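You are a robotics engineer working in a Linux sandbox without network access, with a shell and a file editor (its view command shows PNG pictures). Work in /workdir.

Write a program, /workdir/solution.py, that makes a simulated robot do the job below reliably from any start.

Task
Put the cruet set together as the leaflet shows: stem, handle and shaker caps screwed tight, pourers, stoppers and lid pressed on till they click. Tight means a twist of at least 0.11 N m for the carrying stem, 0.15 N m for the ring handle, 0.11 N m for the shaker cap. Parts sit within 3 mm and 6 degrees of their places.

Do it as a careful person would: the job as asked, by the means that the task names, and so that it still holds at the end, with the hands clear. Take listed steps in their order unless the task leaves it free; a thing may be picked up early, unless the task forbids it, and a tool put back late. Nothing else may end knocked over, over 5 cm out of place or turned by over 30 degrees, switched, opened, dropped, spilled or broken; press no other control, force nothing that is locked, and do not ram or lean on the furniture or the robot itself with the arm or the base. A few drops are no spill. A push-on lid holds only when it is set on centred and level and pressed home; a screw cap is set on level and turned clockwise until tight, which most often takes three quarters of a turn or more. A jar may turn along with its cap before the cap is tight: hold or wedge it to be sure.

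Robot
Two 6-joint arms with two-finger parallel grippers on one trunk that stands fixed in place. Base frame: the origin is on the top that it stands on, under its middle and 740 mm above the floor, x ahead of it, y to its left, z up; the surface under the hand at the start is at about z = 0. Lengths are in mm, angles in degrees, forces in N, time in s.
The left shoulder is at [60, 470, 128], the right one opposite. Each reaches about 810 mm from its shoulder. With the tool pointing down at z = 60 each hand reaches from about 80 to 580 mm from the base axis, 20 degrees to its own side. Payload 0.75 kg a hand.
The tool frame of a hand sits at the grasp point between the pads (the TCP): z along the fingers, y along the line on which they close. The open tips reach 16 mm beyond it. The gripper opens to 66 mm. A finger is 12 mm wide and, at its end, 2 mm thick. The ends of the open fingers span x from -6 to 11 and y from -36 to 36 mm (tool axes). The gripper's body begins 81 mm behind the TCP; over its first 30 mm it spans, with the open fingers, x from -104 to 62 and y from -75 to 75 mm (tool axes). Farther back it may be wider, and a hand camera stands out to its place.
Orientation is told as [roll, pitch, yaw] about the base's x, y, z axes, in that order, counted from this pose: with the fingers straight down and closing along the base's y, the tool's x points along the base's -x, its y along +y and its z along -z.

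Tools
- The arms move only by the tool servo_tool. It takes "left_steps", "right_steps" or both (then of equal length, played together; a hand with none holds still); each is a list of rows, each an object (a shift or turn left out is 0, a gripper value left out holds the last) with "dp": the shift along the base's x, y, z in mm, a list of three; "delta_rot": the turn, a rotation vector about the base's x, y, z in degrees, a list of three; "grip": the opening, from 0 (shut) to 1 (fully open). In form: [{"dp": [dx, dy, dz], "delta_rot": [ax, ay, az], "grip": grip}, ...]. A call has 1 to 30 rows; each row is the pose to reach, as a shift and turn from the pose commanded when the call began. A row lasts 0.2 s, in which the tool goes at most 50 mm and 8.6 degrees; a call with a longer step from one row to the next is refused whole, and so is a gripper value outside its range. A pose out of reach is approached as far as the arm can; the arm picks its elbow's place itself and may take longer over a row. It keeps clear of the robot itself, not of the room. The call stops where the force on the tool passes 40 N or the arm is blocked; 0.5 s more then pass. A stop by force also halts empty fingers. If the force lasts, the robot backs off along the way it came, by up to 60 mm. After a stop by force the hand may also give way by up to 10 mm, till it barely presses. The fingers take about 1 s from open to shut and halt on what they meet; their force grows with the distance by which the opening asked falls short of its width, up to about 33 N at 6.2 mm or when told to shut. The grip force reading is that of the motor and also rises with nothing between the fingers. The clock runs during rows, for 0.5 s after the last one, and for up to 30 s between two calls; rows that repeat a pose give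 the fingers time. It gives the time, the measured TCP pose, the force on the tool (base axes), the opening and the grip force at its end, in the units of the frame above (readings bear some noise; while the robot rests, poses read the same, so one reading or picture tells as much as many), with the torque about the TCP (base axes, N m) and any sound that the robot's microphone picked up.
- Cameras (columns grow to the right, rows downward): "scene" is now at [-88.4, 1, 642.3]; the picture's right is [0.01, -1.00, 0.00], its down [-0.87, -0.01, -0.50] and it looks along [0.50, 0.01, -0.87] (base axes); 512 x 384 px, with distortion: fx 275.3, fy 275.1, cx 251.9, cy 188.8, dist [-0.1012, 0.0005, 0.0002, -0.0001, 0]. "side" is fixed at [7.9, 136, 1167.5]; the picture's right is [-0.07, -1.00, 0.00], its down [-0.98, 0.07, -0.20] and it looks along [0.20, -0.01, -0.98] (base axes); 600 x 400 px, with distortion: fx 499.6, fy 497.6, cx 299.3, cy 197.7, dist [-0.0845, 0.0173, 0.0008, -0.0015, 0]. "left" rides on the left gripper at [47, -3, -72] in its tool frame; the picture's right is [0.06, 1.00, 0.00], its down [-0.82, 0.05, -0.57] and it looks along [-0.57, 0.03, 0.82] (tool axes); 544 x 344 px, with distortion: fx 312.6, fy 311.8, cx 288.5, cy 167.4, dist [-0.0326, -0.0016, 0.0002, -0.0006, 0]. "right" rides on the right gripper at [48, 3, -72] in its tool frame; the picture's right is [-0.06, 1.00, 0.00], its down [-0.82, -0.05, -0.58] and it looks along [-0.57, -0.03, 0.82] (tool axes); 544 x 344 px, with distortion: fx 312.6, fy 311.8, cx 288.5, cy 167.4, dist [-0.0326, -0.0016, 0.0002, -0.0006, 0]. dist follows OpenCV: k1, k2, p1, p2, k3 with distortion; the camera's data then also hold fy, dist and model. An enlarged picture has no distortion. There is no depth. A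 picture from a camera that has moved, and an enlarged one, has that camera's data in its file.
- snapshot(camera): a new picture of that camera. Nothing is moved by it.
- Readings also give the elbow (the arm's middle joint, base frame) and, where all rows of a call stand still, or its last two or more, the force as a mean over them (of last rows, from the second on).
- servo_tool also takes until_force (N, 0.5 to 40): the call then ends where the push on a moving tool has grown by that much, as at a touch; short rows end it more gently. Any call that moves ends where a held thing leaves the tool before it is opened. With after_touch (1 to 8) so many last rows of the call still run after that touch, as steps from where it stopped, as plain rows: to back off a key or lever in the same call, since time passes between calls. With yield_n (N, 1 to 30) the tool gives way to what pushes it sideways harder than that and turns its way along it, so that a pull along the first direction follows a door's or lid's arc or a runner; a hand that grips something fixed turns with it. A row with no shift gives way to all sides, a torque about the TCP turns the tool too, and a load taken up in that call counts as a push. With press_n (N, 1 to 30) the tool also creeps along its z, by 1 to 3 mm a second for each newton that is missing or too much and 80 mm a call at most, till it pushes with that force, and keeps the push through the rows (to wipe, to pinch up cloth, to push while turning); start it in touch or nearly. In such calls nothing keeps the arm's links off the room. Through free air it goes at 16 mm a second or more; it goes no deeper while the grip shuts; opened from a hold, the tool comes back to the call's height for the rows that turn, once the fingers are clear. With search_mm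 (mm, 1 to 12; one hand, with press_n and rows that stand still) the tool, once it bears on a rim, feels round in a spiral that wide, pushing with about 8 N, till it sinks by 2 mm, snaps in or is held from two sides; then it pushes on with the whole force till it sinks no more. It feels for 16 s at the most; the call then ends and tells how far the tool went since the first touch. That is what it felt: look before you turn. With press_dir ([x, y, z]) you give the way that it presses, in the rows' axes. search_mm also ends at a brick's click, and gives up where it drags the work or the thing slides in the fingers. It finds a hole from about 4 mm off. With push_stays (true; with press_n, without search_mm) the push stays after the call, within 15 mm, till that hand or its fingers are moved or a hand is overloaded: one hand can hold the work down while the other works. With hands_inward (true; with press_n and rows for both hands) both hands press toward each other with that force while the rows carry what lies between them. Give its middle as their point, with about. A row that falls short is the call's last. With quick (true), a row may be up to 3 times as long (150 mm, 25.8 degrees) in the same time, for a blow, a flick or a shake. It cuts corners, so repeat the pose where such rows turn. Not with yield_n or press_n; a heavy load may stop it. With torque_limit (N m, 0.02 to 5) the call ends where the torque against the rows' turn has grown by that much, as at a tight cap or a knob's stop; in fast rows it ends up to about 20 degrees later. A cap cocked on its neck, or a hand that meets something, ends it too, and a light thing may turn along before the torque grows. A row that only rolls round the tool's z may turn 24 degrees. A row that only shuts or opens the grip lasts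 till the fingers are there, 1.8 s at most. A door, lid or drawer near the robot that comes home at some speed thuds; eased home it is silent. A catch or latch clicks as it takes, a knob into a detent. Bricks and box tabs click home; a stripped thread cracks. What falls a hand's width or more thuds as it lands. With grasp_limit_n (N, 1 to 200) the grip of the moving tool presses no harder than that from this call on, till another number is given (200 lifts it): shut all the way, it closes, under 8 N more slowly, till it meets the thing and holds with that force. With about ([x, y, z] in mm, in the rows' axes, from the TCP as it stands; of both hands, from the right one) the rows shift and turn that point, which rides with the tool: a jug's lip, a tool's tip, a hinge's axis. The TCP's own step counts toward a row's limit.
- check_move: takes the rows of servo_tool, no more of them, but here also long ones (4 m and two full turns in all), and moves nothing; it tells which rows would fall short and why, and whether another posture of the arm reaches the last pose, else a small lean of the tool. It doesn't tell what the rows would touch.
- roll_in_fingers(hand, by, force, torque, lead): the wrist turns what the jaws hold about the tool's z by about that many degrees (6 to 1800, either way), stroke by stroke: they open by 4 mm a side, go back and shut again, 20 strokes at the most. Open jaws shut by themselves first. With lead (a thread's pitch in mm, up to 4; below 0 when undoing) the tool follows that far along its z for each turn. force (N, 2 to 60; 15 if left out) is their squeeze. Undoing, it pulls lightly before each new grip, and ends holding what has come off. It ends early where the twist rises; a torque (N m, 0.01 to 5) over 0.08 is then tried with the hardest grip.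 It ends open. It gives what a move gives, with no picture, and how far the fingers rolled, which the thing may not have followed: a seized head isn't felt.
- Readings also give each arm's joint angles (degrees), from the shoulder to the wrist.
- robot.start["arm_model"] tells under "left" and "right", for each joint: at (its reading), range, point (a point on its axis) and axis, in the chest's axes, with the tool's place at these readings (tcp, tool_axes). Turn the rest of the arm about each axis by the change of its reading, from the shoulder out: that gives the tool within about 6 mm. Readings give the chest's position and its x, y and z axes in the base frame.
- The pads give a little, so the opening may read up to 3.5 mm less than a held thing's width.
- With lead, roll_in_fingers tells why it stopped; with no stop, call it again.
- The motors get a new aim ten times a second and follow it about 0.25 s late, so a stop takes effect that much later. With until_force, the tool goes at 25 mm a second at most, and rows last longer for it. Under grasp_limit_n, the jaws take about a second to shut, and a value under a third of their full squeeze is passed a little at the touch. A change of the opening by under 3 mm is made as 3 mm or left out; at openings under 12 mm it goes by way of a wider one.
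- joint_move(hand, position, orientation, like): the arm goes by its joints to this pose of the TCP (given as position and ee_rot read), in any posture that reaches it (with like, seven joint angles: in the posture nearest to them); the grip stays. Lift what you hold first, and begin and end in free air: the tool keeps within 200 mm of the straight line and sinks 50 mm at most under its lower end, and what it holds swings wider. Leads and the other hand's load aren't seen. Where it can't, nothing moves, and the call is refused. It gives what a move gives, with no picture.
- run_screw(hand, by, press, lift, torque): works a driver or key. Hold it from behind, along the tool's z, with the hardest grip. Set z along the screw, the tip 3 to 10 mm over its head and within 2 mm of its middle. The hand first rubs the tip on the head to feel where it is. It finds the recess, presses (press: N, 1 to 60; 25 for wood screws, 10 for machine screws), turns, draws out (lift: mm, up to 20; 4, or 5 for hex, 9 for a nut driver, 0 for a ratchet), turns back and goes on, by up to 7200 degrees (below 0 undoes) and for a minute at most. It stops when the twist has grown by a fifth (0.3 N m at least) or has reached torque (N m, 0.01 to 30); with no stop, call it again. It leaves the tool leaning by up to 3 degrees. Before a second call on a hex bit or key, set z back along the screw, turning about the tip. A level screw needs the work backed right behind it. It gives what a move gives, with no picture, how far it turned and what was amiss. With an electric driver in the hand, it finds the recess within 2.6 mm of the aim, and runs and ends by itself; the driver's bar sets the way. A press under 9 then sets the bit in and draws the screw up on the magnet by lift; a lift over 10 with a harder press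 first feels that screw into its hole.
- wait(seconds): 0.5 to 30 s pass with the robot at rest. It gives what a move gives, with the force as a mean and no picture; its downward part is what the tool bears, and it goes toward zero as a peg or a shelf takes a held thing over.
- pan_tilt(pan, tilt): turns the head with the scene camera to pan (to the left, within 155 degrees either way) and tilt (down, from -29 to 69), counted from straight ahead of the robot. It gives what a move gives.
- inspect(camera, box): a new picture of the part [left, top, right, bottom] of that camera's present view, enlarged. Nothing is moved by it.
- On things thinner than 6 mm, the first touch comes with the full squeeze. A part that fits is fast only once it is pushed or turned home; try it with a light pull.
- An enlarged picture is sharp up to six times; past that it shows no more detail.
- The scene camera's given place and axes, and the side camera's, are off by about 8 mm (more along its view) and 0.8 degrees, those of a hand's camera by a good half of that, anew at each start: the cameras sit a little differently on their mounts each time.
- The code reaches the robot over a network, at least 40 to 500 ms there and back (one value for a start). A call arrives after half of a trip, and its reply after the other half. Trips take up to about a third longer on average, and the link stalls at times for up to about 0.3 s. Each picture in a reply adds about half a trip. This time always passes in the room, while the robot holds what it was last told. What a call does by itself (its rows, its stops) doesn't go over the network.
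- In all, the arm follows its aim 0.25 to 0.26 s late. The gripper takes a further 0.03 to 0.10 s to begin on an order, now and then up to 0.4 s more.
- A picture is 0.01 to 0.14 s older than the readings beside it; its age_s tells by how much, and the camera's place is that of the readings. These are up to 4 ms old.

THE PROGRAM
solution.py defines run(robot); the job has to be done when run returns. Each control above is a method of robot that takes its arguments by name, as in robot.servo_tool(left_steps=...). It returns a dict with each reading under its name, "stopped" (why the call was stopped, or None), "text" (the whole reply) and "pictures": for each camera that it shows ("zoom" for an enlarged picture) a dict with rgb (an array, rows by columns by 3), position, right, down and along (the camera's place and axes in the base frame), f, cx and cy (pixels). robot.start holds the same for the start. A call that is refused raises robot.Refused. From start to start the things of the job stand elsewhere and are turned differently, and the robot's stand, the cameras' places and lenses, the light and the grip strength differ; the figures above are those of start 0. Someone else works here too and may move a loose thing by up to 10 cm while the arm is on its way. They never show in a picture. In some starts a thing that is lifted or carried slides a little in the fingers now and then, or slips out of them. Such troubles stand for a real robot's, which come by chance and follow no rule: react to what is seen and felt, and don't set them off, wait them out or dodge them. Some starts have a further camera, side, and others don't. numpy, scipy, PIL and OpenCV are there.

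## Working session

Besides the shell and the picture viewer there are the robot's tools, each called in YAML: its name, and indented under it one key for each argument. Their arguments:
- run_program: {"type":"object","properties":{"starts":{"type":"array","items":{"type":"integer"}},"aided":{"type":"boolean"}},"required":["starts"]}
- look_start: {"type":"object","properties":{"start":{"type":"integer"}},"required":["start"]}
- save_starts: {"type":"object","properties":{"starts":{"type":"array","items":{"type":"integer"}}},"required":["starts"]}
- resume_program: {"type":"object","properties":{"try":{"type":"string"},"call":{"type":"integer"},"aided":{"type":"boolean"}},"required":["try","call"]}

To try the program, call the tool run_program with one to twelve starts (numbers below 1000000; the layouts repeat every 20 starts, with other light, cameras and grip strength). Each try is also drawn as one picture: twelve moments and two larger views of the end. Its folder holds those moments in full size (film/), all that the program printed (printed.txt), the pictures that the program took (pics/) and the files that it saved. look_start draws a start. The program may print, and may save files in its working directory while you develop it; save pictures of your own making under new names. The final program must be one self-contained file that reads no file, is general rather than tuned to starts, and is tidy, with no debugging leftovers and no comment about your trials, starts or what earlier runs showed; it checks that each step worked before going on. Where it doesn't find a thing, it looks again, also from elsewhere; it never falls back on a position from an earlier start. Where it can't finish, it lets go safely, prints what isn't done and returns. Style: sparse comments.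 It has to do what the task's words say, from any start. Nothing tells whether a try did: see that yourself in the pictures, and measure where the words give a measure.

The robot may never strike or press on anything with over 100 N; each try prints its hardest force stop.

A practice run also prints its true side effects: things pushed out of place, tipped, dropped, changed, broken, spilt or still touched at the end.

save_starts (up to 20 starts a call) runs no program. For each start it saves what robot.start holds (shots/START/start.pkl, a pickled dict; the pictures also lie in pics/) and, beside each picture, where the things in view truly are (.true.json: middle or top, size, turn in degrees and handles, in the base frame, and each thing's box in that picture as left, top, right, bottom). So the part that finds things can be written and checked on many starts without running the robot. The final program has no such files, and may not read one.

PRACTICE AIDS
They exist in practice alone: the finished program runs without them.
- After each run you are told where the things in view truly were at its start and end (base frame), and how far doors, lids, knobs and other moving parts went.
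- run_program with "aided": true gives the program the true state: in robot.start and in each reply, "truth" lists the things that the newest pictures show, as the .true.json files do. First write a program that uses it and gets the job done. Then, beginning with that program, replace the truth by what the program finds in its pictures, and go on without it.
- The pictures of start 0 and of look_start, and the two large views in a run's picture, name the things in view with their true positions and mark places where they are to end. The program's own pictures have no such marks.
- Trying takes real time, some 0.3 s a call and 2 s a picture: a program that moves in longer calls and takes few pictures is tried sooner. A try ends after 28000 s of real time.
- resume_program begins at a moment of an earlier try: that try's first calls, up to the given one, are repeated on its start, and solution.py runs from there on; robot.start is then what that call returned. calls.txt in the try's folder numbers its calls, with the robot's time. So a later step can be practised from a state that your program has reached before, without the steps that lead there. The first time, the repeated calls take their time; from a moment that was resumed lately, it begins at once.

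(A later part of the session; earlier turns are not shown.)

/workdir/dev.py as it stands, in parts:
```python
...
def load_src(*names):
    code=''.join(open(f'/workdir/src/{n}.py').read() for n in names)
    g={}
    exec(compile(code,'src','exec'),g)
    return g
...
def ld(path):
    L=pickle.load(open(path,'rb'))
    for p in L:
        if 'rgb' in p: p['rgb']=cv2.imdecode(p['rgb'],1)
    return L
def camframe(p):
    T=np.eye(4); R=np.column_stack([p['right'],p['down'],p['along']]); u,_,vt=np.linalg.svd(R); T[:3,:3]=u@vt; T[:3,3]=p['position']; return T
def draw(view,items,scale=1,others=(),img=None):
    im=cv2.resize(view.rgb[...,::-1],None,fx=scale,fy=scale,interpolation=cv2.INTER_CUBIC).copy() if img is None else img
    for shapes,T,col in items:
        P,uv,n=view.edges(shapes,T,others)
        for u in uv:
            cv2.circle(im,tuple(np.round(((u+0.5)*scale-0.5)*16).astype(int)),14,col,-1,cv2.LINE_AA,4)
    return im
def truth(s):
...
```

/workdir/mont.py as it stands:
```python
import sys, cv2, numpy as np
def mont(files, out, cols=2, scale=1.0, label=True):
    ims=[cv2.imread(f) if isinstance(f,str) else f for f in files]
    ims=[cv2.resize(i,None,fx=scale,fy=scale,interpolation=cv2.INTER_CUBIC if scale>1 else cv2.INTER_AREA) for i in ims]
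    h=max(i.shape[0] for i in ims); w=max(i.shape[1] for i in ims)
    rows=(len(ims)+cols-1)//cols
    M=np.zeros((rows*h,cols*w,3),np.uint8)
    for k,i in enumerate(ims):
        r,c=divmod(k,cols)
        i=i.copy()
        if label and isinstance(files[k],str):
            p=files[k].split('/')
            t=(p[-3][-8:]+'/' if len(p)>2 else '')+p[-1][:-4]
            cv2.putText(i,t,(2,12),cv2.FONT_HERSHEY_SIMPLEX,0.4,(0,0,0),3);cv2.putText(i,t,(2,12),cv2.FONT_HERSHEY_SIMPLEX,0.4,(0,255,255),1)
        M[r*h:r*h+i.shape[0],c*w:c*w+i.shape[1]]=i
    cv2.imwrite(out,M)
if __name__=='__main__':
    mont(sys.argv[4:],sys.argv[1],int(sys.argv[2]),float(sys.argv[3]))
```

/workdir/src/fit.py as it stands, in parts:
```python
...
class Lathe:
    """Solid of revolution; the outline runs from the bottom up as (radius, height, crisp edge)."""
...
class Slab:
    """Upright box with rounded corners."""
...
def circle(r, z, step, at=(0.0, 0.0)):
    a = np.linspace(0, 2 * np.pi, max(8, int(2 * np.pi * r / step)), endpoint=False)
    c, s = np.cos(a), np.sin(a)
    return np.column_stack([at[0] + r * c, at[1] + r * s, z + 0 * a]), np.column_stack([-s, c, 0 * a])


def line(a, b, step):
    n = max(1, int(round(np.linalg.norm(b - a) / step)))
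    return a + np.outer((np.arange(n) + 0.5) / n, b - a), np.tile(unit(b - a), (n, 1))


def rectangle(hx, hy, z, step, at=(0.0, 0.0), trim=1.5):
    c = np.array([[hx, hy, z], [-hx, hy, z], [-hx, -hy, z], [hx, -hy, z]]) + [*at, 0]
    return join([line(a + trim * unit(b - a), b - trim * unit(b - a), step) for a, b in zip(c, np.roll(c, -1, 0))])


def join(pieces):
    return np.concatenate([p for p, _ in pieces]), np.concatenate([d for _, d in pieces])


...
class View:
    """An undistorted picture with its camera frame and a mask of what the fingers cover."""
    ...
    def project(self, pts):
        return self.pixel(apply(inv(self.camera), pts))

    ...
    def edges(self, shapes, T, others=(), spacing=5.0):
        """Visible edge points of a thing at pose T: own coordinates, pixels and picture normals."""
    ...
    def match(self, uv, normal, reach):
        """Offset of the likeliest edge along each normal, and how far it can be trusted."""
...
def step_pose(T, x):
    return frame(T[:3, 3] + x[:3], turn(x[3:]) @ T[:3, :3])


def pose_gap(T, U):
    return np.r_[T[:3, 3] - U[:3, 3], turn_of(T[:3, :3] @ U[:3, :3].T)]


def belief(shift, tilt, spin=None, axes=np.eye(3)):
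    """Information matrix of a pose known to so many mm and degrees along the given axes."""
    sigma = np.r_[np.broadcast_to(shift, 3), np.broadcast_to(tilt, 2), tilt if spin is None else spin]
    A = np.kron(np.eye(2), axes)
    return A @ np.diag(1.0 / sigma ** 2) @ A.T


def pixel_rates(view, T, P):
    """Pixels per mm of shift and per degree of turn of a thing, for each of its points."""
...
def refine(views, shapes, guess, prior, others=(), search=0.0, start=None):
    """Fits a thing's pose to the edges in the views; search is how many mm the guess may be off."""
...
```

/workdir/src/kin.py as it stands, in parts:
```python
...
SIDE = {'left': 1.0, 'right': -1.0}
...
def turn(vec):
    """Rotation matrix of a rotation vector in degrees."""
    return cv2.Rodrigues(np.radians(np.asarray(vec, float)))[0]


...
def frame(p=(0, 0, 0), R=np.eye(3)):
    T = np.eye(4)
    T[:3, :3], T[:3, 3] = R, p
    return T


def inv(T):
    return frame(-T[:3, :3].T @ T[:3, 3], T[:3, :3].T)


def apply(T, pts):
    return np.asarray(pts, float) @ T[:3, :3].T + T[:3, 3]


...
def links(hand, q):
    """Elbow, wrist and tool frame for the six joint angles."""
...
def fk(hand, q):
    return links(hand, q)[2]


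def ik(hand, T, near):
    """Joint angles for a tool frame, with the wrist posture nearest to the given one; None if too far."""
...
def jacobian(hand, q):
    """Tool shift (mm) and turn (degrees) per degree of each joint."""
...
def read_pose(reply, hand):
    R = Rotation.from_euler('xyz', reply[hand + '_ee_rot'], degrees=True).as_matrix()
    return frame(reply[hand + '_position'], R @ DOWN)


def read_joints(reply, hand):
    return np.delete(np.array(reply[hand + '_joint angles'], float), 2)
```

View /workdir/tmp/a.png

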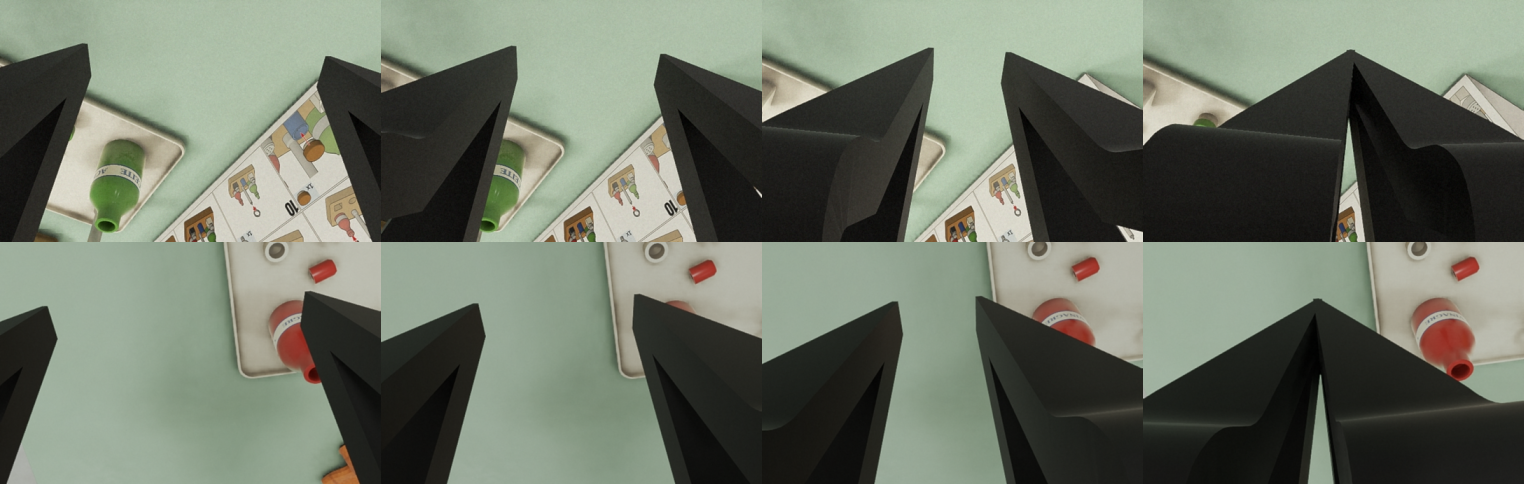

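View /workdir/tmp/b.png

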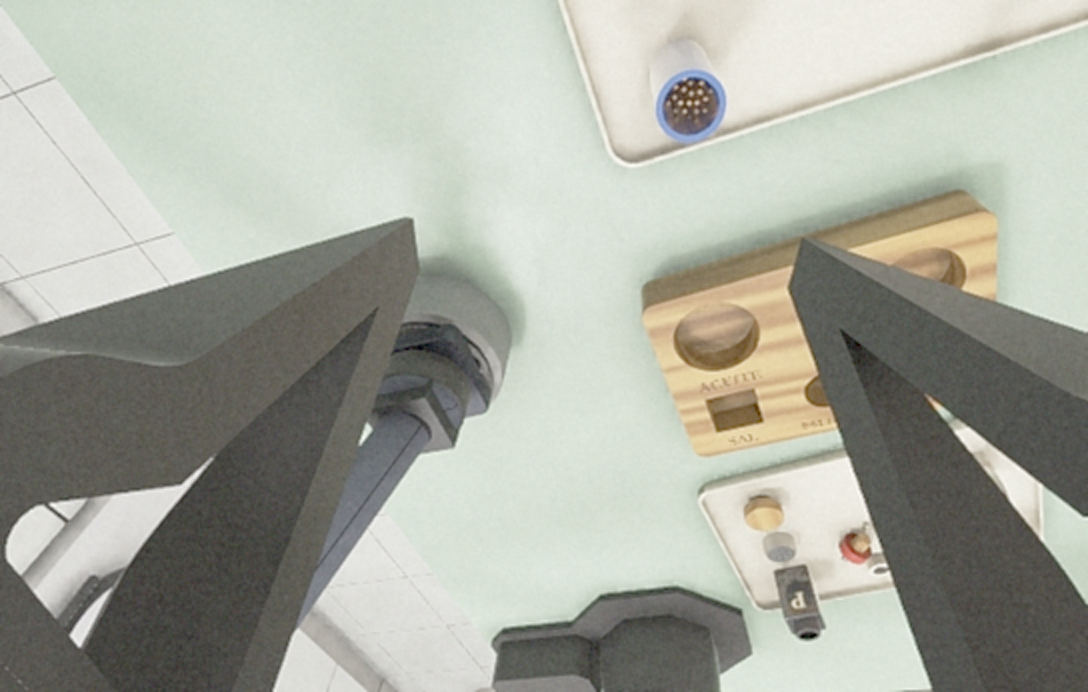

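```bash
cd /workdir
python3 - <<'EOF'
from dev import *
globals().update(load_src('kin','fit'))
for s in (0,1,2):
  L=ld(f'runs/005_start{s}/log.pkl')
  for h in SIDE:
    F=[p for p in L if p['tag']=='fingers' and p['cam']==h]
    C=np.mean([inv(read_pose(p['read'],h))@camframe(p) for p in L if p['cam']==h],0)
    print(s,h,C[:3,3],C[:3,0],C[:3,1],C[:3,2], np.std([(inv(read_pose(p['read'],h))@camframe(p))[:3,3] for p in L if p['cam']==h],0))
    if s>0: continue
    for p in F[:3]:
        g=cv2.resize(p['rgb'].max(2),None,fx=4,fy=4,interpolation=cv2.INTER_CUBIC)
        m=(g<95).astype(np.uint8)
        cs=cv2.findContours(m,cv2.RETR_EXTERNAL,cv2.CHAIN_APPROX_NONE)[0]
        for c in sorted(cs,key=cv2.contourArea)[-2:]:
            a=(cv2.approxPolyDP(c,3,True)[:,0]+0.5)/4-0.5
            print('   ',p['read'][h+'_width'],[tuple(np.round(v,1).tolist()) for v in a if v[1]<200 ][:9])
L=ld(f'runs/005_start0/log.pkl')
F=[p for p in L if p['tag']=='fingers']
g=lambda p:(255*(p['rgb'][...,::-1]/255.)**0.5).astype(np.uint8)
mont([g(F[1])[40:200,120:440],g(F[2])[40:200,120:440],g(F[3])[40:200,120:440],g(F[5])[40:200,120:440]],'tmp/a.png',2,2.2)
EOF
```

```text
0 left [ 48.06  -3.11 -71.42] [0.06 1.   0.  ] [-0.82  0.05 -0.58] [-0.57  0.03  0.82] [0.31 0.42 0.19]
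    66.0 [(464.9, 80.1), (454.4, 113.4), (452.4, 114.9), (450.1, 114.1), (447.6, 119.4), (443.6, 120.6), (441.9, 124.4), (437.4, 126.1), (433.1, 133.4)]
    66.0 [(124.1, 62.4), (116.9, 61.6), (24.6, 88.1), (22.6, 88.1), (21.6, 85.9), (17.6, 84.6), (9.9, 79.4), (-0.4, 75.9), (-0.4, 84.9)]
    40.0 [(398.9, 77.1), (389.6, 121.9), (399.1, 155.4), (400.1, 164.6), (402.1, 166.1), (404.6, 179.4), (406.9, 184.1), (543.4, 130.4), (406.9, 77.1)]
    40.0 [(192.4, 65.9), (185.6, 65.1), (66.9, 107.6), (62.4, 103.9), (58.1, 102.6), (50.9, 97.9), (46.6, 96.9), (41.9, 93.4), (33.1, 90.9)]
    20.1 [(348.1, 74.4), (341.1, 118.6), (356.9, 193.4), (543.4, 156.6), (539.1, 155.6), (451.4, 116.9), (449.9, 114.6), (458.9, 105.9), (454.6, 107.6)]
    20.1 [(244.1, 68.4), (237.4, 67.9), (106.1, 125.4), (104.1, 125.4), (92.6, 117.1), (88.1, 116.1), (67.1, 105.4), (59.1, 102.9), (54.6, 99.4)]
0 right [ 47.46   2.55 -72.45] [-0.06  1.    0.  ] [-0.82 -0.05 -0.57] [-0.57 -0.03  0.82] [0.26 0.18 0.12]
    66.0 [(66.9, 91.4), (58.1, 92.1), (-0.4, 113.9), (81.4, 138.6)]
    66.0 [(435.9, 70.6), (430.6, 100.4), (429.6, 112.9), (428.1, 115.1), (428.4, 119.6), (450.1, 176.6), (448.9, 179.1), (442.1, 184.1), (440.6, 189.1)]
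    40.0 [(137.9, 87.6), (129.4, 88.1), (-0.4, 142.6), (148.9, 134.6)]
    40.0 [(362.1, 74.4), (361.1, 78.1), (358.9, 123.9), (543.4, 137.9), (415.4, 90.6), (408.6, 87.1), (409.1, 86.1), (403.1, 86.4), (370.9, 74.4)]
    20.1 [(193.4, 84.9), (186.1, 84.6), (-0.4, 173.9), (200.9, 132.1)]
    20.1 [(305.1, 77.6), (305.4, 125.6), (543.4, 180.1), (541.4, 180.1), (413.4, 122.1), (411.9, 120.4), (408.1, 120.1), (335.9, 86.6), (332.4, 86.1)]
1 left [ 47.3   -2.37 -71.37] [ 0.06  1.   -0.  ] [-0.82  0.05 -0.58] [-0.57  0.04  0.82] [0.43 0.26 0.18]
1 right [ 47.47   3.11 -72.37] [-0.06  1.    0.  ] [-0.82 -0.05 -0.58] [-0.57 -0.03  0.82] [0.27 0.23 0.16]
2 left [ 47.03  -2.74 -71.23] [ 0.06  1.   -0.  ] [-0.82  0.05 -0.57] [-0.57  0.04  0.82] [0.24 0.34 0.24]
2 right [ 47.27   3.05 -72.32] [-0.06  1.   -0.  ] [-0.82 -0.05 -0.58] [-0.57 -0.03  0.82] [0.21 0.18 0.17]
```

View /workdir/tmp/a.png

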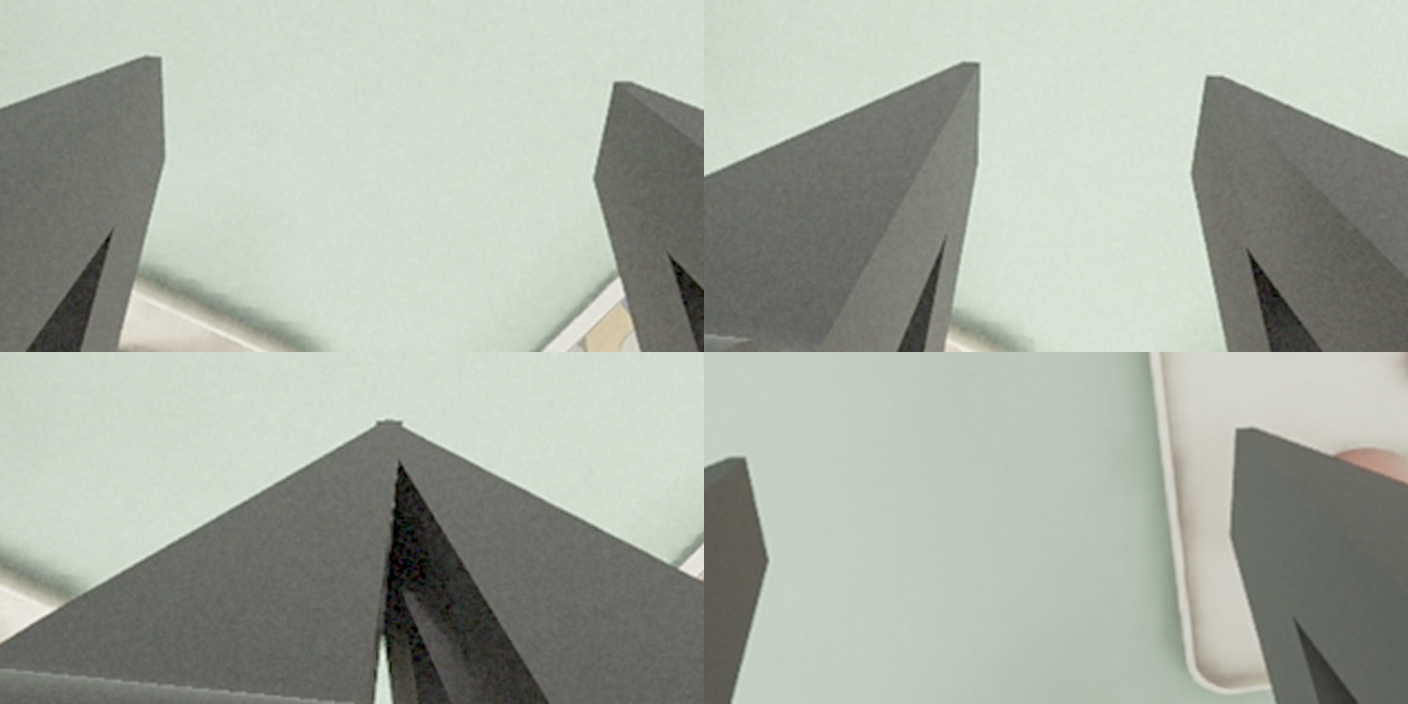

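```bash
cd /workdir; cat > dimfit.py <<'EOF'
from dev import *
G=load_src('kin','fit'); globals().update(G)
from scipy.spatial import cKDTree
def dimfit(make, par, obs, free, iters=6, verbose=True, sig=2.0):
    """obs: list of dict(views=[(view,ctx)], T, guess, prior). make(par,ctx)->shapes"""
    par=dict(par); p0=np.array([par[k] for k in free],float)
    for it in range(iters):
        reach=[8,6,4,3,3,3,3,3,3,3][it]
        A=np.eye(len(free))/sig**2; b=-(np.array([par[k] for k in free])-p0)/sig**2
        store=[]; shares=[]
        for o in obs:
            T=o['T']; Jp=[];Jd=[];M=[];W=[]
            for v,ctx in o['views']:
                sh=make(par,ctx); P,uv,n=v.edges(sh,T,o.get('others',()),spacing=3)
                if len(P)<5: continue
                off,tr=v.match(uv,n,reach)
                cols=[]
                for k in free:
                    q=dict(par); q[k]+=0.1
                    P2,uv2,n2=v.edges(make(q,ctx),T,spacing=1.0)
                    P1,uv1,n1=(store_dense if k!=free[0] else v.edges(sh,T,spacing=1.0)); store_dense=(P1,uv1,n1)
                    def dist(Pd,ud,nd):
                        d,i=cKDTree(Pd).query(P); s=np.sign((nd[i]*n).sum(1))
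                        return s*((ud[i]-uv)*nd[i]).sum(1)*(d<1.5)
                    cols.append((dist(P2,uv2,n2)-dist(P1,uv1,n1))/0.1)
                Jd.append(np.array(cols).T); Jp.append((pixel_rates(v,T,P)*n[...,None]).sum(1)); M.append(off); W.append(tr/(1+(off/(0.3*reach))**2)**2*0.3)
                shares.append(np.mean(tr*np.exp(-0.5*(off/1.2)**2)))
            Jp,Jd,M,W=map(np.concatenate,(Jp,Jd,M,W))
            Hpp=Jp.T@(Jp*W[:,None])+o['prior']; Hpd=Jp.T@(Jd*W[:,None]); gp=Jp.T@(W*M)-o['prior']@pose_gap(T,o['guess'])
            K=np.linalg.solve(Hpp,Hpd)
            A+=Jd.T@(Jd*W[:,None])-Hpd.T@K; b+=Jd.T@(W*M)-K.T@gp
            store.append((Hpp,Hpd,gp))
        d=np.linalg.solve(A,b)
        for k,x in zip(free,d): par[k]+=x
        for o,(Hpp,Hpd,gp) in zip(obs,store): o['T']=step_pose(o['T'],np.linalg.solve(Hpp,gp-Hpd@d))
    sd=np.sqrt(np.diag(np.linalg.inv(A)))
    if verbose: print('share %.2f'%np.mean(shares),' '.join(f'{k}={par[k]:.2f}({s:.2f})' for k,s in zip(free,sd)))
    return par
class Wires:
    def __init__(s,segs): s.segs=segs
    def inside(s,p,m): return np.zeros(p.shape[:-1],bool)
    def contour(s,eye,step): return join([line(np.array(a,float),np.array(b,float),step) for a,b in s.segs])
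def nominal(L,h):
    C=np.mean([inv(read_pose(p['read'],h))@camframe(p) for p in L if p['cam']==h],0)
    u,_,vt=np.linalg.svd(C[:3,:3]); C[:3,:3]=u@vt; return C
EOF
python3 - <<'EOF'
from dimfit import *
L=ld('runs/005_start0/log.pkl')
def tri(v1,u1,v2,u2,w):
    d1,d2=v1.ray(u1),v2.ray(u2)
    t=np.linalg.lstsq(np.column_stack([d1,-d2]),-w*Y,rcond=None)[0]
    return v1.camera[:3,3]+t[0]*d1+w/2*Y
F=[p for p in L if p['tag']=='fingers']
v=View(F[1],nominal(L,'left'))
c=lambda x,y:(120+(x+.5)/2.2-.5,40+(y+.5)/2.2-.5)
print(tri(v,c(161,57),v,c(614,82),40),tri(v,c(165,158),v,c(594,179),40), tri(v,c(144,56),v,c(631,82),40))
v=View(F[5],nominal(L,'right'))
print(tri(v,(137.9,87.6),v,(362.1,74.4),40),tri(v,(148.9,134.6),v,(358.9,123.9),40))
for u in ((0,142.6),(543.4,137.9)):
    for z in (0,-10,-20):
        d=v.ray(u); print(u,v.camera[:3,3]+d*(z-v.camera[2,3])/d[2])
EOF
```

```text
[ 5.    4.92 22.21] [-5.03  5.08 22.17] [ 8.01  4.38 15.69]
[ 6.4  -3.28 12.58] [-3.84 -3.35 13.16]
(0, 142.6) [  3.95 -43.97   0.  ]
(0, 142.6) [  9.96 -37.55 -10.  ]
(0, 142.6) [ 15.96 -31.13 -20.  ]
(543.4, 137.9) [-0.32 44.52  0.  ]
(543.4, 137.9) [  6.27  38.72 -10.  ]
(543.4, 137.9) [ 12.86  32.93 -20.  ]
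```

```bash
cd /workdir; cat > tmp/f1.py <<'EOF'
from dimfit import *
def make(p,w):
    segs=[]
    for s in (-1,1):
        y=lambda t:s*(w/2+t+p['y0'])
        a=(p['hw'],y(0),16); b=(-p['hw'],y(0),16)
        segs+=[(a,b),(a,(p['hw'],y(p['t0']),16)),((p['hw'],y(p['t0']),16),(p['xo'],y(p['to']),-10)),(b,(p['xi'],y(0.5),-20))]
    return [Wires(segs)]
par=dict(hw=5,t0=1.6,xo=9,to=18,xi=-10,y0=0)
obs=[]
for s in (0,1,2):
    L=ld(f'runs/005_start{s}/log.pkl')
    for h in SIDE:
        F=[p for p in L if p['tag']=='fingers' and p['cam']==h][:3]
        C=nominal(L,h)
        views=[(View(p,C),p['read'][h+'_width']) for p in F]
        prior=belief(6,0.5)
        best=max((refine([views[1][0]],make(par,views[1][1]),np.eye(4),prior,search=12,start=frame([0,0,dz])) for dz in (-6,0,6)),key=lambda f:f.share)
        obs.append(dict(views=views,T=best.pose,guess=np.eye(4),prior=prior))
par=dimfit(make,par,obs,['hw','t0','to','xo','xi','y0'],iters=8)
for o in obs: print(pose_gap(o['T'],np.eye(4)))
mont([draw(o['views'][k][0],[(make(par,o['views'][k][1]),o['T'],(0,0,255))]) for o in obs[:3] for k in (0,2)],'tmp/a.png',2,1.0)
EOF
PYTHONPATH=. python3 tmp/f1.py
```

```text
Traceback (most recent call last):
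  File "/workdir/tmp/f1.py", line 1, in <module>
    from dimfit import *
  File "/workdir/dimfit.py", line 1, in <module>
    from dev import *
  File "/workdir/dev.py", line 2, in <module>
    from mont import mont
  File "/workdir/mont.py", line 1, in <module>
    import sys, cv2, numpy as np
ModuleNotFoundError: No module named 'cv2'
```

View /workdir/tmp/a.png

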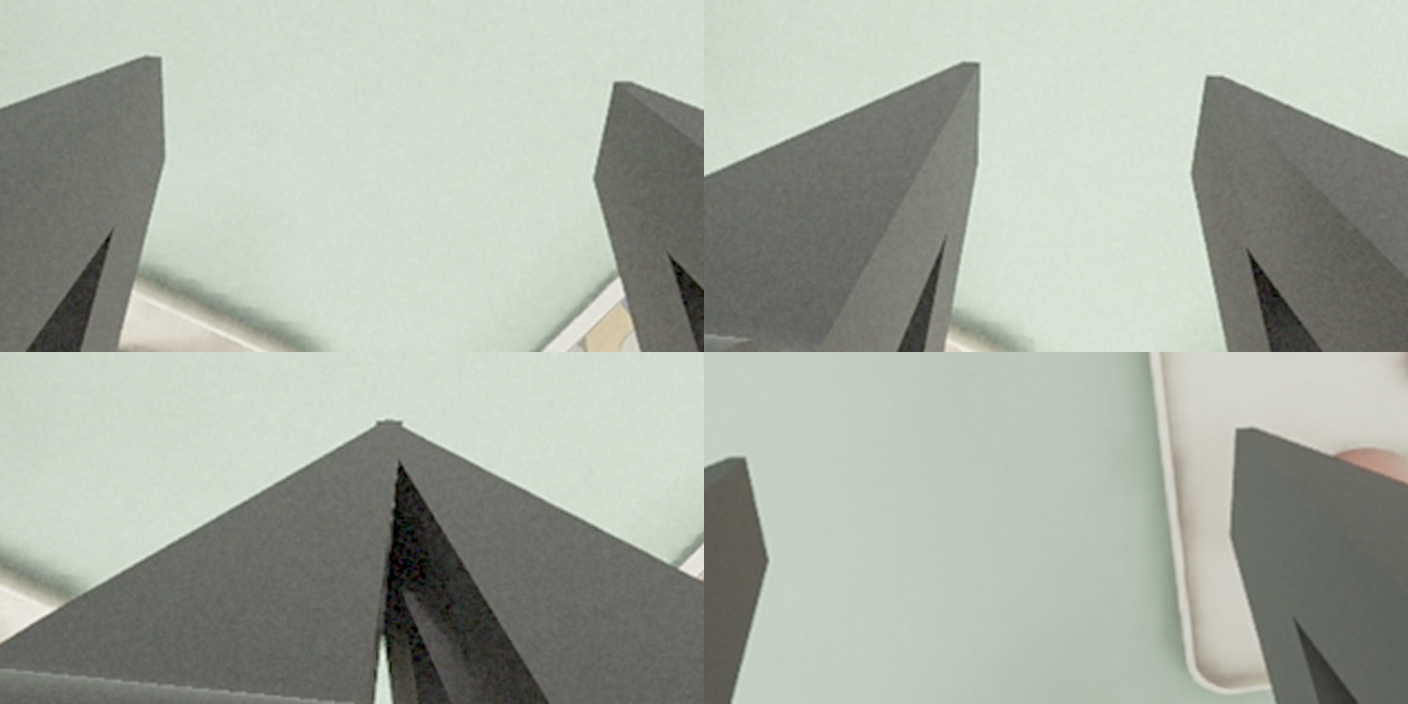

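```bash
cd /workdir; python3 - < tmp/f1.py
```

```text
share 0.74 hw=5.09(0.03) t0=1.49(0.10) to=12.58(0.26) xo=10.41(0.14) xi=-10.43(0.15) y0=0.06(0.03)
[-0.08  4.98  6.57  0.08 -0.11 -0.28]
[ 1.09 -3.39 -2.55  0.   -0.05 -0.2 ]
[ 9.38  2.31 -0.47 -0.51  0.45 -0.65]
[ 1.87  2.68 -6.95  0.25 -0.07 -0.28]
[ 7.23  4.95 -5.73 -1.05  0.16  0.01]
[-4.95 -4.98  5.65  0.37 -0.24 -0.64]
```

View /workdir/tmp/a.png

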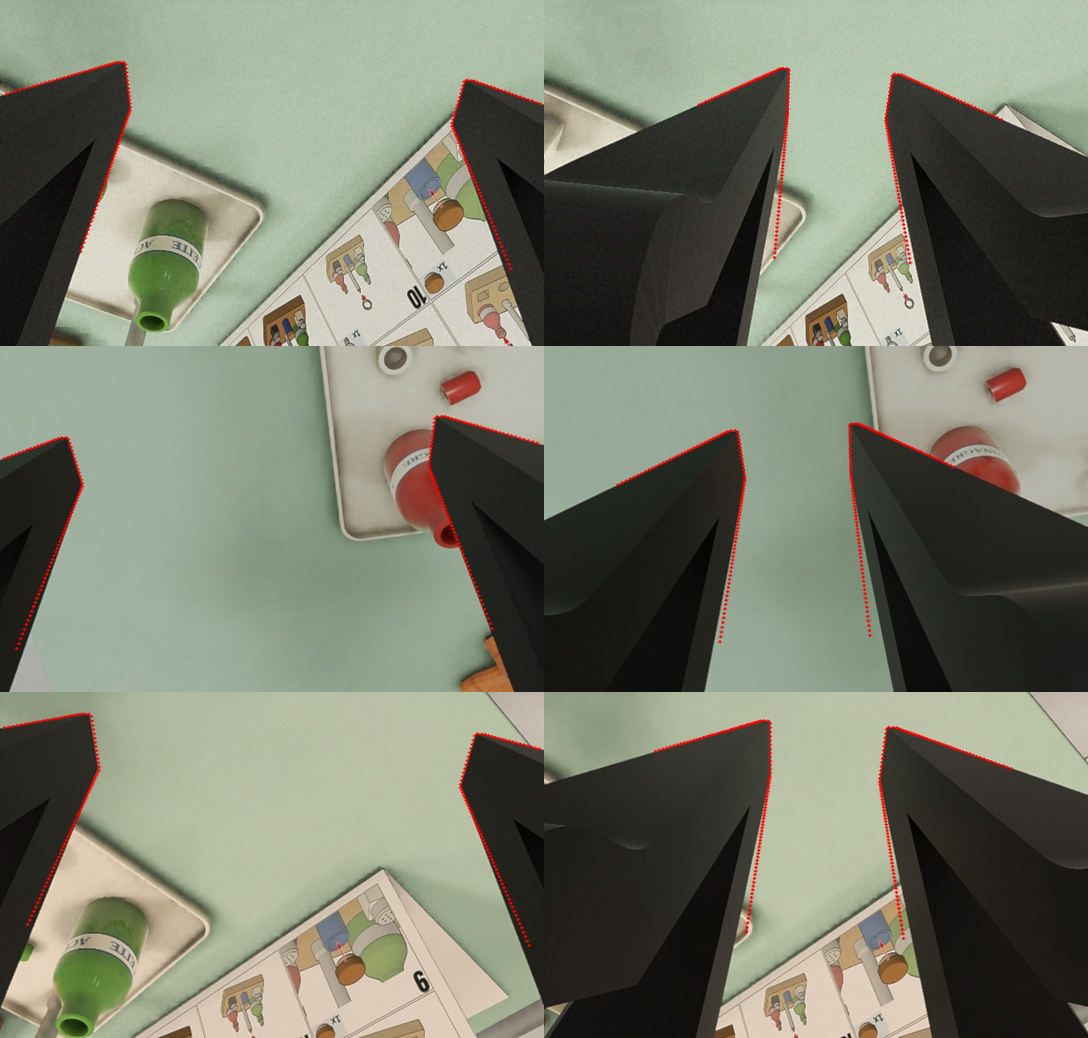

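```bash
cd /workdir; sed -i "s/(p\['xi'\],y(0.5),-20)/(p['xi'],y(p['yi']),-20)/; s/par=dict(hw=5,t0=1.6,xo=9,to=18,xi=-10,y0=0)/par=dict(hw=5.1,t0=1.5,xo=10.4,to=12.6,xi=-12.4,y0=0,yi=2)/; s/'xi','y0'\]/'xi','y0','yi']/" tmp/f1.py; python3 - < tmp/f1.py
cat > tmp/f2.py <<'EOF'
from dimfit import *
from scipy.spatial import ConvexHull
def cover(v,T,w):
    for s in (-1,1):
        pts=np.array([(x*sx,s*(w/2+t),z) for x,t,z in ((5.1,0,16),(5.1,1.5,16),(17,3.5,-45),(17,28,-45),(22,4,-55),(22,60,-55),(17,45,-32)) for sx in (-1,1)])
        uv=v.project(apply(T,pts))
        cv2.fillConvexPoly(v.covered,cv2.convexHull(np.clip(uv,-5000,5000).astype(np.int32)),1)
    v.covered=cv2.dilate(v.covered,np.ones((7,7),np.uint8))
def make(p,ctx=None):
    H=p['H']
    lines=[lambda st:circle(p['ro'],H,st,(p['xo'],p['yo'])),lambda st:circle(p['rv'],H,st,(p['xv'],p['yv'])),lambda st:circle(p['rp'],H,st,(p['xp'],p['yp'])),
           lambda st:rectangle(p['hs'],p['hs'],H,st,(p['xs'],p['ys'])),lambda st:rectangle(p['hs'],p['hs'],H,st,(p['xq'],p['yq']))]
    return [Slab(p['hx'],p['hy'],p['c'],0,H,lines),Lathe([(p['rs'],H,0),(p['rs'],p['zs'],1)],at=(p['xt'],p['yt']))]
par=dict(H=36,ro=29,rv=26,rp=18,xo=-63,yo=36,xv=63,yv=36,xp=0,yp=-33,hs=18.5,xs=-65,ys=-33,xq=65,yq=-33,hx=105,hy=75,c=8,rs=3,zs=46,xt=0,yt=36)
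if __name__=='__main__':
    obs=[]
    for s in (0,1,2):
        L=ld(f'runs/005_start{s}/log.pkl')
        b=[t for t in truth(s) if t['name']=='cruet block'][0]; B=frame([*b['centre'][:2],0],turn(b['yaw']*Z))
        for p in L:
            if p['tag'] not in('block','blockview'): continue
            v=View(p,camframe(p))
            if p['cam'] in SIDE:
                m=(cv2.GaussianBlur(p['rgb'].max(2),(0,0),1)<70).astype(np.uint8); m=cv2.morphologyEx(m,cv2.MORPH_OPEN,np.ones((15,15))); v.covered=cv2.dilate(m,np.ones((9,9)))
            prior=belief(20,3)
            f=refine([v],make(par),B,prior,search=30)
            f=refine([v],make(par),B,prior,start=f.pose)
            print(s,p['cam'],'%.2f'%f.share,f.count,pose_gap(f.pose,B))
            if f.share>0.3 and f.count>120: obs.append(dict(views=[(v,None)],T=f.pose,guess=B,prior=prior,s=s,p=p))
    par=dimfit(make,par,obs[::2],[k for k in par if k not in('c','hx')],iters=6)
    mont([draw(o['views'][0][0],[(make(par),o['T'],(0,0,255))]) for o in obs[::2][:6]],'tmp/a.png',2,1.0)
EOF
time python3 - < tmp/f2.py
```

```text
share 0.96 hw=5.00(0.03) t0=1.67(0.10) to=13.82(0.25) xo=9.90(0.14) xi=-17.94(0.20) y0=-0.12(0.02) yi=3.59(0.06)
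[ 0.27  5.07  5.93  0.36 -0.13 -0.16]
[ 1.42 -3.45 -3.17 -0.19 -0.   -0.26]
[ 9.78  2.55 -1.22  0.15  0.34 -0.37]
[ 2.23  2.54 -7.69 -0.13  0.13 -0.46]
[ 7.58  5.22 -6.31 -0.39 -0.04  0.32]
[-4.68 -5.08  5.15  0.16 -0.09 -0.74]
0 scene 0.77 517 [ 7.7  10.88 -5.74  0.16 -0.68  0.56]
0 left 0.82 293 [13.66  6.83 -6.76  0.49 -2.44 -0.4 ]
0 left 0.78 286 [14.58  0.79 -9.98  0.6  -2.35 -0.93]
0 left 0.76 271 [  8.57   0.23 -14.73   1.17  -1.43  -1.14]
0 left 0.81 236 [ 13.31   7.39 -10.08   0.71  -2.52  -0.19]
0 left 0.79 226 [  4.15  -0.32 -17.19   0.66  -1.33  -0.47]
0 left 0.81 205 [  3.96  -5.96 -10.92   1.58  -1.92  -1.79]
0 left 0.53 224 [ 7.77  1.43 -3.47 -1.25 -4.64  0.66]
0 left 0.83 154 [ 10.43  -1.94 -14.42   0.91  -2.09  -0.85]
0 left 0.78 198 [  4.49  -0.06 -17.34   1.41  -1.46  -1.35]
0 left 0.64 159 [ 8.09 21.46 11.52  5.63  0.01 -1.75]
0 left 0.81 144 [  3.49  -3.7  -19.07   1.07  -1.09  -1.57]
0 left 0.77 262 [  8.29  -2.02 -12.71   1.06  -2.06  -1.03]
0 left 0.77 208 [  6.28  -2.11 -14.65   1.16  -1.64  -1.34]
0 right 0.80 299 [ 1.81  4.76  1.52  1.04 -1.33 -1.41]
0 right 0.76 288 [ 7.79  8.98  3.3   1.31 -1.55 -1.45]
0 right 0.77 283 [ 9.86 12.69  0.97  1.26 -0.58 -0.86]
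0 right 0.80 274 [-3.62  3.82 -0.66  1.29 -1.4  -1.43]
0 right 0.80 239 [ 8.78  7.13 -0.34  0.04 -1.72 -1.5 ]
0 right 0.73 285 [ 1.6   8.38  8.59  1.78 -0.18 -0.58]
0 right 0.72 266 [ 4.98  7.77  2.68  0.72 -1.41 -1.45]
0 right 0.82 254 [10.58 10.1   4.44  1.53 -1.58 -1.79]
0 right 0.78 277 [ 8.86  8.75  4.03  1.11 -0.9  -1.39]
0 right 0.79 273 [ 6.9   8.31  3.65  1.34 -1.31 -1.55]
0 right 0.76 275 [ 5.11  8.    2.98  1.2  -1.21 -1.48]
0 right 0.79 250 [10.76  8.48  4.93  1.38 -1.5  -1.49]
0 right 0.77 291 [ 8.38  8.67  3.79  1.38 -1.54 -1.5 ]
1 scene 0.76 487 [  0.29 -12.03   3.09  -0.14  -0.24  -0.65]
1 left 0.78 293 [-12.44  -6.65  -8.97  -1.04   1.19  -3.04]
1 left 0.76 311 [-13.04  -0.75  -5.11  -1.28   1.28  -2.27]
1 left 0.82 292 [-6.7   0.39  0.56 -1.84  1.37 -2.24]
1 left 0.78 236 [-11.05  -4.87  -3.06  -1.11   2.19  -3.19]
1 left 0.82 263 [-8.74 -3.1   1.79 -1.98  2.11 -2.59]
1 left 0.82 289 [-4.87  3.34 -3.26 -0.3   0.19 -1.23]
1 left 0.81 320 [-3.74  2.05 -0.08 -1.31  1.28 -1.66]
1 left 0.84 188 [-14.76  -7.95  -3.97  -2.26   1.4   -2.5 ]
1 left 0.84 278 [-7.97 -0.72  1.34 -1.44  1.04 -2.15]
1 left 0.77 227 [-8.23 -2.96 -4.23 -1.37 -0.58 -1.65]
1 left 0.82 242 [-9.99 -2.51  0.71 -1.31  1.   -2.02]
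1 left 0.77 296 [-6.78 -1.29 -1.09 -1.9   1.65 -2.33]
1 left 0.81 254 [-8.67 -2.73 -2.3  -1.68  0.97 -2.04]
1 right 0.78 260 [ 0.77 -9.16  5.45 -0.22  0.85 -3.08]
1 right 0.76 324 [-0.05 -6.7   5.    0.4   1.52 -2.86]
1 right 0.85 290 [-1.88 -1.38  7.53  0.68  2.6  -3.  ]
1 right 0.79 292 [-0.67 -9.57  7.5  -0.52  0.74 -2.77]
1 right 0.85 267 [ 0.72 -5.5   9.25 -0.24  1.44 -2.45]
1 right 0.78 325 [ 0.94 -9.87  3.38  0.17  2.34 -3.07]
1 right 0.81 312 [-0.62 -4.19  8.32 -0.19  2.33 -3.19]
1 right 0.84 265 [ 0.82 -8.86  2.52  0.5   1.26 -2.62]
1 right 0.79 278 [-0.59 -3.14  6.2   0.43  0.87 -2.71]
1 right 0.78 246 [ 2.99 -8.82  1.56  1.32  1.02 -2.16]
1 right 0.77 286 [-2.33 -7.55  6.58  0.32  1.64 -2.74]
1 right 0.81 311 [ 2.96 -5.38  3.8   0.44  1.29 -2.76]
1 right 0.74 317 [ 0.97 -5.4   3.57  1.28  0.84 -2.32]
2 scene 0.75 533 [ -3.1  -10.57  10.68  -0.85  -1.12   0.2 ]
2 left 0.65 325 [-1.06 -3.64  1.01  2.44 -0.3  -2.65]
2 left 0.79 293 [-3.01  0.48  2.2   0.22 -1.   -3.89]
2 left 0.84 297 [-0.88  1.54  2.83 -0.7  -0.15 -4.44]
2 left 0.80 279 [-0.87  5.03  3.46  0.08 -0.2  -4.5 ]
2 left 0.83 301 [-0.43 -1.47  4.49 -0.83 -0.04 -4.12]
2 left 0.82 287 [-0.8   3.05  2.02  0.64 -2.13 -3.58]
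2 left 0.78 314 [-0.15  5.21  3.75  0.31 -1.29 -3.8 ]
2 left 0.82 234 [-3.4  -3.34  3.17 -0.12 -1.4  -3.68]
2 left 0.80 266 [-1.06  4.42  2.07 -0.44 -1.   -4.2 ]
2 left 0.81 234 [-1.76 -2.52  4.62  0.21 -1.73 -3.46]
2 left 0.85 276 [-5.42  1.36  3.99  0.03 -1.19 -3.97]
2 left 0.76 312 [ 2.33  1.41  3.73  0.08 -1.14 -3.85]
2 left 0.81 291 [-1.73  1.95  4.14  0.19 -1.26 -3.85]
2 right 0.80 297 [13.92 -5.17 -6.75 -0.37 -1.68 -0.04]
2 right 0.85 294 [15.47  3.73 -7.55  0.02 -1.51 -0.09]
2 right 0.81 267 [  8.76  10.72 -10.49   0.36  -1.26  -0.26]
2 right 0.78 303 [ 8.72 -8.2  -6.55 -0.27 -0.97 -0.47]
2 right 0.84 248 [ 12.16   3.44 -10.86  -0.26  -1.47  -0.32]
2 right 0.79 309 [12.8   8.15 -2.45 -0.19 -1.27  0.21]
2 right 0.80 344 [11.86  5.84 -7.47  0.01 -1.38  0.17]
2 right 0.83 257 [17.41  6.58 -8.42  0.31 -1.52 -0.22]
2 right 0.78 311 [13.58  5.15 -9.01 -0.17 -1.55 -0.11]
2 right 0.84 237 [15.26  7.53 -6.52  0.25 -1.49  0.11]
2 right 0.83 273 [14.55  6.05 -6.67  0.24 -1.31 -0.17]
2 right 0.81 268 [14.49  6.63 -8.96  0.06 -1.36 -0.11]
2 right 0.81 308 [14.28  6.35 -7.81  0.11 -1.47 -0.1 ]
share 0.89 H=32.41(0.18) ro=28.34(0.05) rv=25.33(0.05) rp=16.72(0.06) xo=-63.11(0.08) yo=36.08(0.08) xv=63.13(0.08) yv=36.06(0.08) xp=-0.02(0.10) yp=-33.02(0.09) hs=17.84(0.04) xs=-66.14(0.08) ys=-33.12(0.09) xq=66.01(0.09) yq=-33.02(0.09) hy=74.94(0.05) rs=2.19(0.11) zs=43.46(0.33) xt=0.00(0.15) yt=35.86(0.16)
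real	0m24.466s
user	0m24.303s
sys	0m0.616s
```

```bash
cd /workdir; cat > src/model.py <<'EOF'


# ---------------------------------------------------------------- the things

BLOCK_TOP = 32.0
SEATS = {'oil': (-63.0, 36.0), 'vinegar': (63.0, 36.0), 'stem': (0.0, 36.0),
         'salt': (-66.0, -33.0), 'pepper': (66.0, -33.0), 'pot': (0.0, -33.0)}
POCKETS = [lambda step: circle(28.3, BLOCK_TOP, step, SEATS['oil']),
           lambda step: circle(25.3, BLOCK_TOP, step, SEATS['vinegar']),
           lambda step: circle(16.7, BLOCK_TOP, step, SEATS['pot']),
           lambda step: rectangle(17.8, 17.8, BLOCK_TOP, step, SEATS['salt']),
           lambda step: rectangle(17.8, 17.8, BLOCK_TOP, step, SEATS['pepper'])]
BLOCK = [Slab(105, 75, 8, 0, BLOCK_TOP, POCKETS)]


class Fingers:
    """The edges of the fingertips that a hand's camera sees, in the tool's frame."""

    def __init__(self, width):
        self.half = width / 2 - 0.12

    def inside(self, p, margin):
        return np.zeros(p.shape[:-1], bool)

    def contour(self, eye, step):
        path = np.array([(-17.94, 3.59, -20), (-5, 0, 16), (5, 0, 16), (5, 1.67, 16), (9.9, 13.82, -10)])
        path = path + self.half * Y
        return join([line(a * (1, s, 1), b * (1, s, 1), step) for s in (-1, 1) for a, b in zip(path, path[1:])])
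EOF
cat > tmp/f3.py <<'EOF'
from dimfit import *
globals().update(load_src('kin','fit','model'))
out={}
for s in (0,1,2):
    L=ld(f'runs/005_start{s}/log.pkl')
    b=[t for t in truth(s) if t['name']=='cruet block'][0]; B=frame([*b['centre'][:2],0],turn(b['yaw']*Z))
    for h in SIDE:
        F=[p for p in L if p['tag']=='fingers' and p['cam']==h]
        C=nominal(L,h); prior=belief(6,0.5); v=View(F[1],C); sh=[Fingers(F[1]['read'][h+'_width'])]
        f=max((refine([v],sh,np.eye(4),prior,search=14,start=frame([0,0,dz])) for dz in (-6,0,6)),key=lambda f:f.share)
        M=inv(f.pose)@C
        rec=[]
        for p in L:
            if p['tag']!='blockview' or p['cam']!=h: continue
            v=View(p,camframe(p))
            m=(cv2.GaussianBlur(p['rgb'].max(2),(0,0),1)<70).astype(np.uint8); m=cv2.morphologyEx(m,cv2.MORPH_OPEN,np.ones((15,15))); v.covered=cv2.dilate(m,np.ones((9,9)))
            prior=belief(20,3)
            g=refine([v],BLOCK,B,prior,search=30); g=refine([v],BLOCK,B,prior,start=g.pose)
            if g.share>0.72: rec.append((read_joints(p['read'],h),v.camera,g,read_pose(p['read'],h)))
        out[s,h]=(B,C,M,[(q,c,g.pose,g.information,T) for q,c,g,T in rec])
        print(s,h,'%.2f'%f.share,pose_gap(f.pose,np.eye(4)),len(rec))
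pickle.dump(out,open('tmp/he.pkl','wb'))
EOF
python3 - < tmp/f3.py
cat > tmp/f4.py <<'EOF'
from dimfit import *
out=pickle.load(open('tmp/he.pkl','rb'))
def grav(h,q):
    e,w,T=links(h,q); J=jacobian(h,q)
    def U(q):
        e,w,T=links(h,q); return (1.2*e[2]+0.7*w[2]+0.5*(0.6*w[2]+0.4*T[2,3]))*9.81/1000
    return np.array([(U(q+d)-U(q))/np.radians(0.01) for d in np.eye(6)*0.01])
for mode in ('off','off+g','off+g+mount'):
  print(mode)
  for (s,h),(B,C,M,rec) in out.items():
    qs=[ik(h,c@inv(C),q) for q,c,_,_,_ in rec]; gs=[grav(h,q) for q in qs]
    def res(x,raw=False):
        Bx=step_pose(B,np.r_[x[6:8],0,0,0,x[8]]); Mx=step_pose(M,x[15:21]) if 'mount' in mode else M
        r=[]
        for q,g,(_,c,P,H,_) in zip(qs,gs,rec):
            cam=fk(h,q+x[:6]-(x[9:15]*g if 'g' in mode else 0))@Mx
            if raw: r.append(pose_gap(Bx@inv(P)@c@inv(Mx),cam@inv(Mx))); continue
            gap=pose_gap(c@inv(cam)@Bx,P)
            cov=np.linalg.inv(H+1e-6*np.eye(6))+np.diag([.25,.25,.25,.02,.02,.02])
            r.append(np.linalg.solve(np.linalg.cholesky(cov),gap))
        if raw: return np.array(r)
        return np.r_[np.concatenate(r),x[:6]/3,x[6:9]/0.4,x[9:15]/1,x[15:18]/3,x[18:21]/0.5]
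    x=optimize.least_squares(res,np.zeros(21),loss='soft_l1').x
    r=res(x,True)
    print(s,h,'off',x[:6],'k',x[9:15][[1,2,4]],'mnt',x[15:],'rms',np.sqrt((r**2).mean(0)))
EOF
python3 - < tmp/f4.py
```

```text
0 left 0.98 [ 0.3   5.08  5.88  0.38 -0.15 -0.13] 13
0 right 0.99 [ 1.46 -3.45 -3.25 -0.23 -0.04 -0.3 ] 13
1 left 0.98 [ 9.59  2.58 -0.69  0.2   0.27 -0.32] 13
1 right 0.98 [ 1.99  2.48 -7.16 -0.29  0.04 -0.59] 13
2 left 0.97 [ 7.61  5.24 -6.35 -0.3  -0.07  0.39] 12
2 right 0.99 [-4.65 -5.06  5.1   0.19 -0.12 -0.7 ] 13
offTraceback (most recent call last):
  File "<stdin>", line 11, in <module>
  File "<stdin>", line 4, in grav
  File "src", line 61, in links
TypeError: 'NoneType' object is not subscriptable
```

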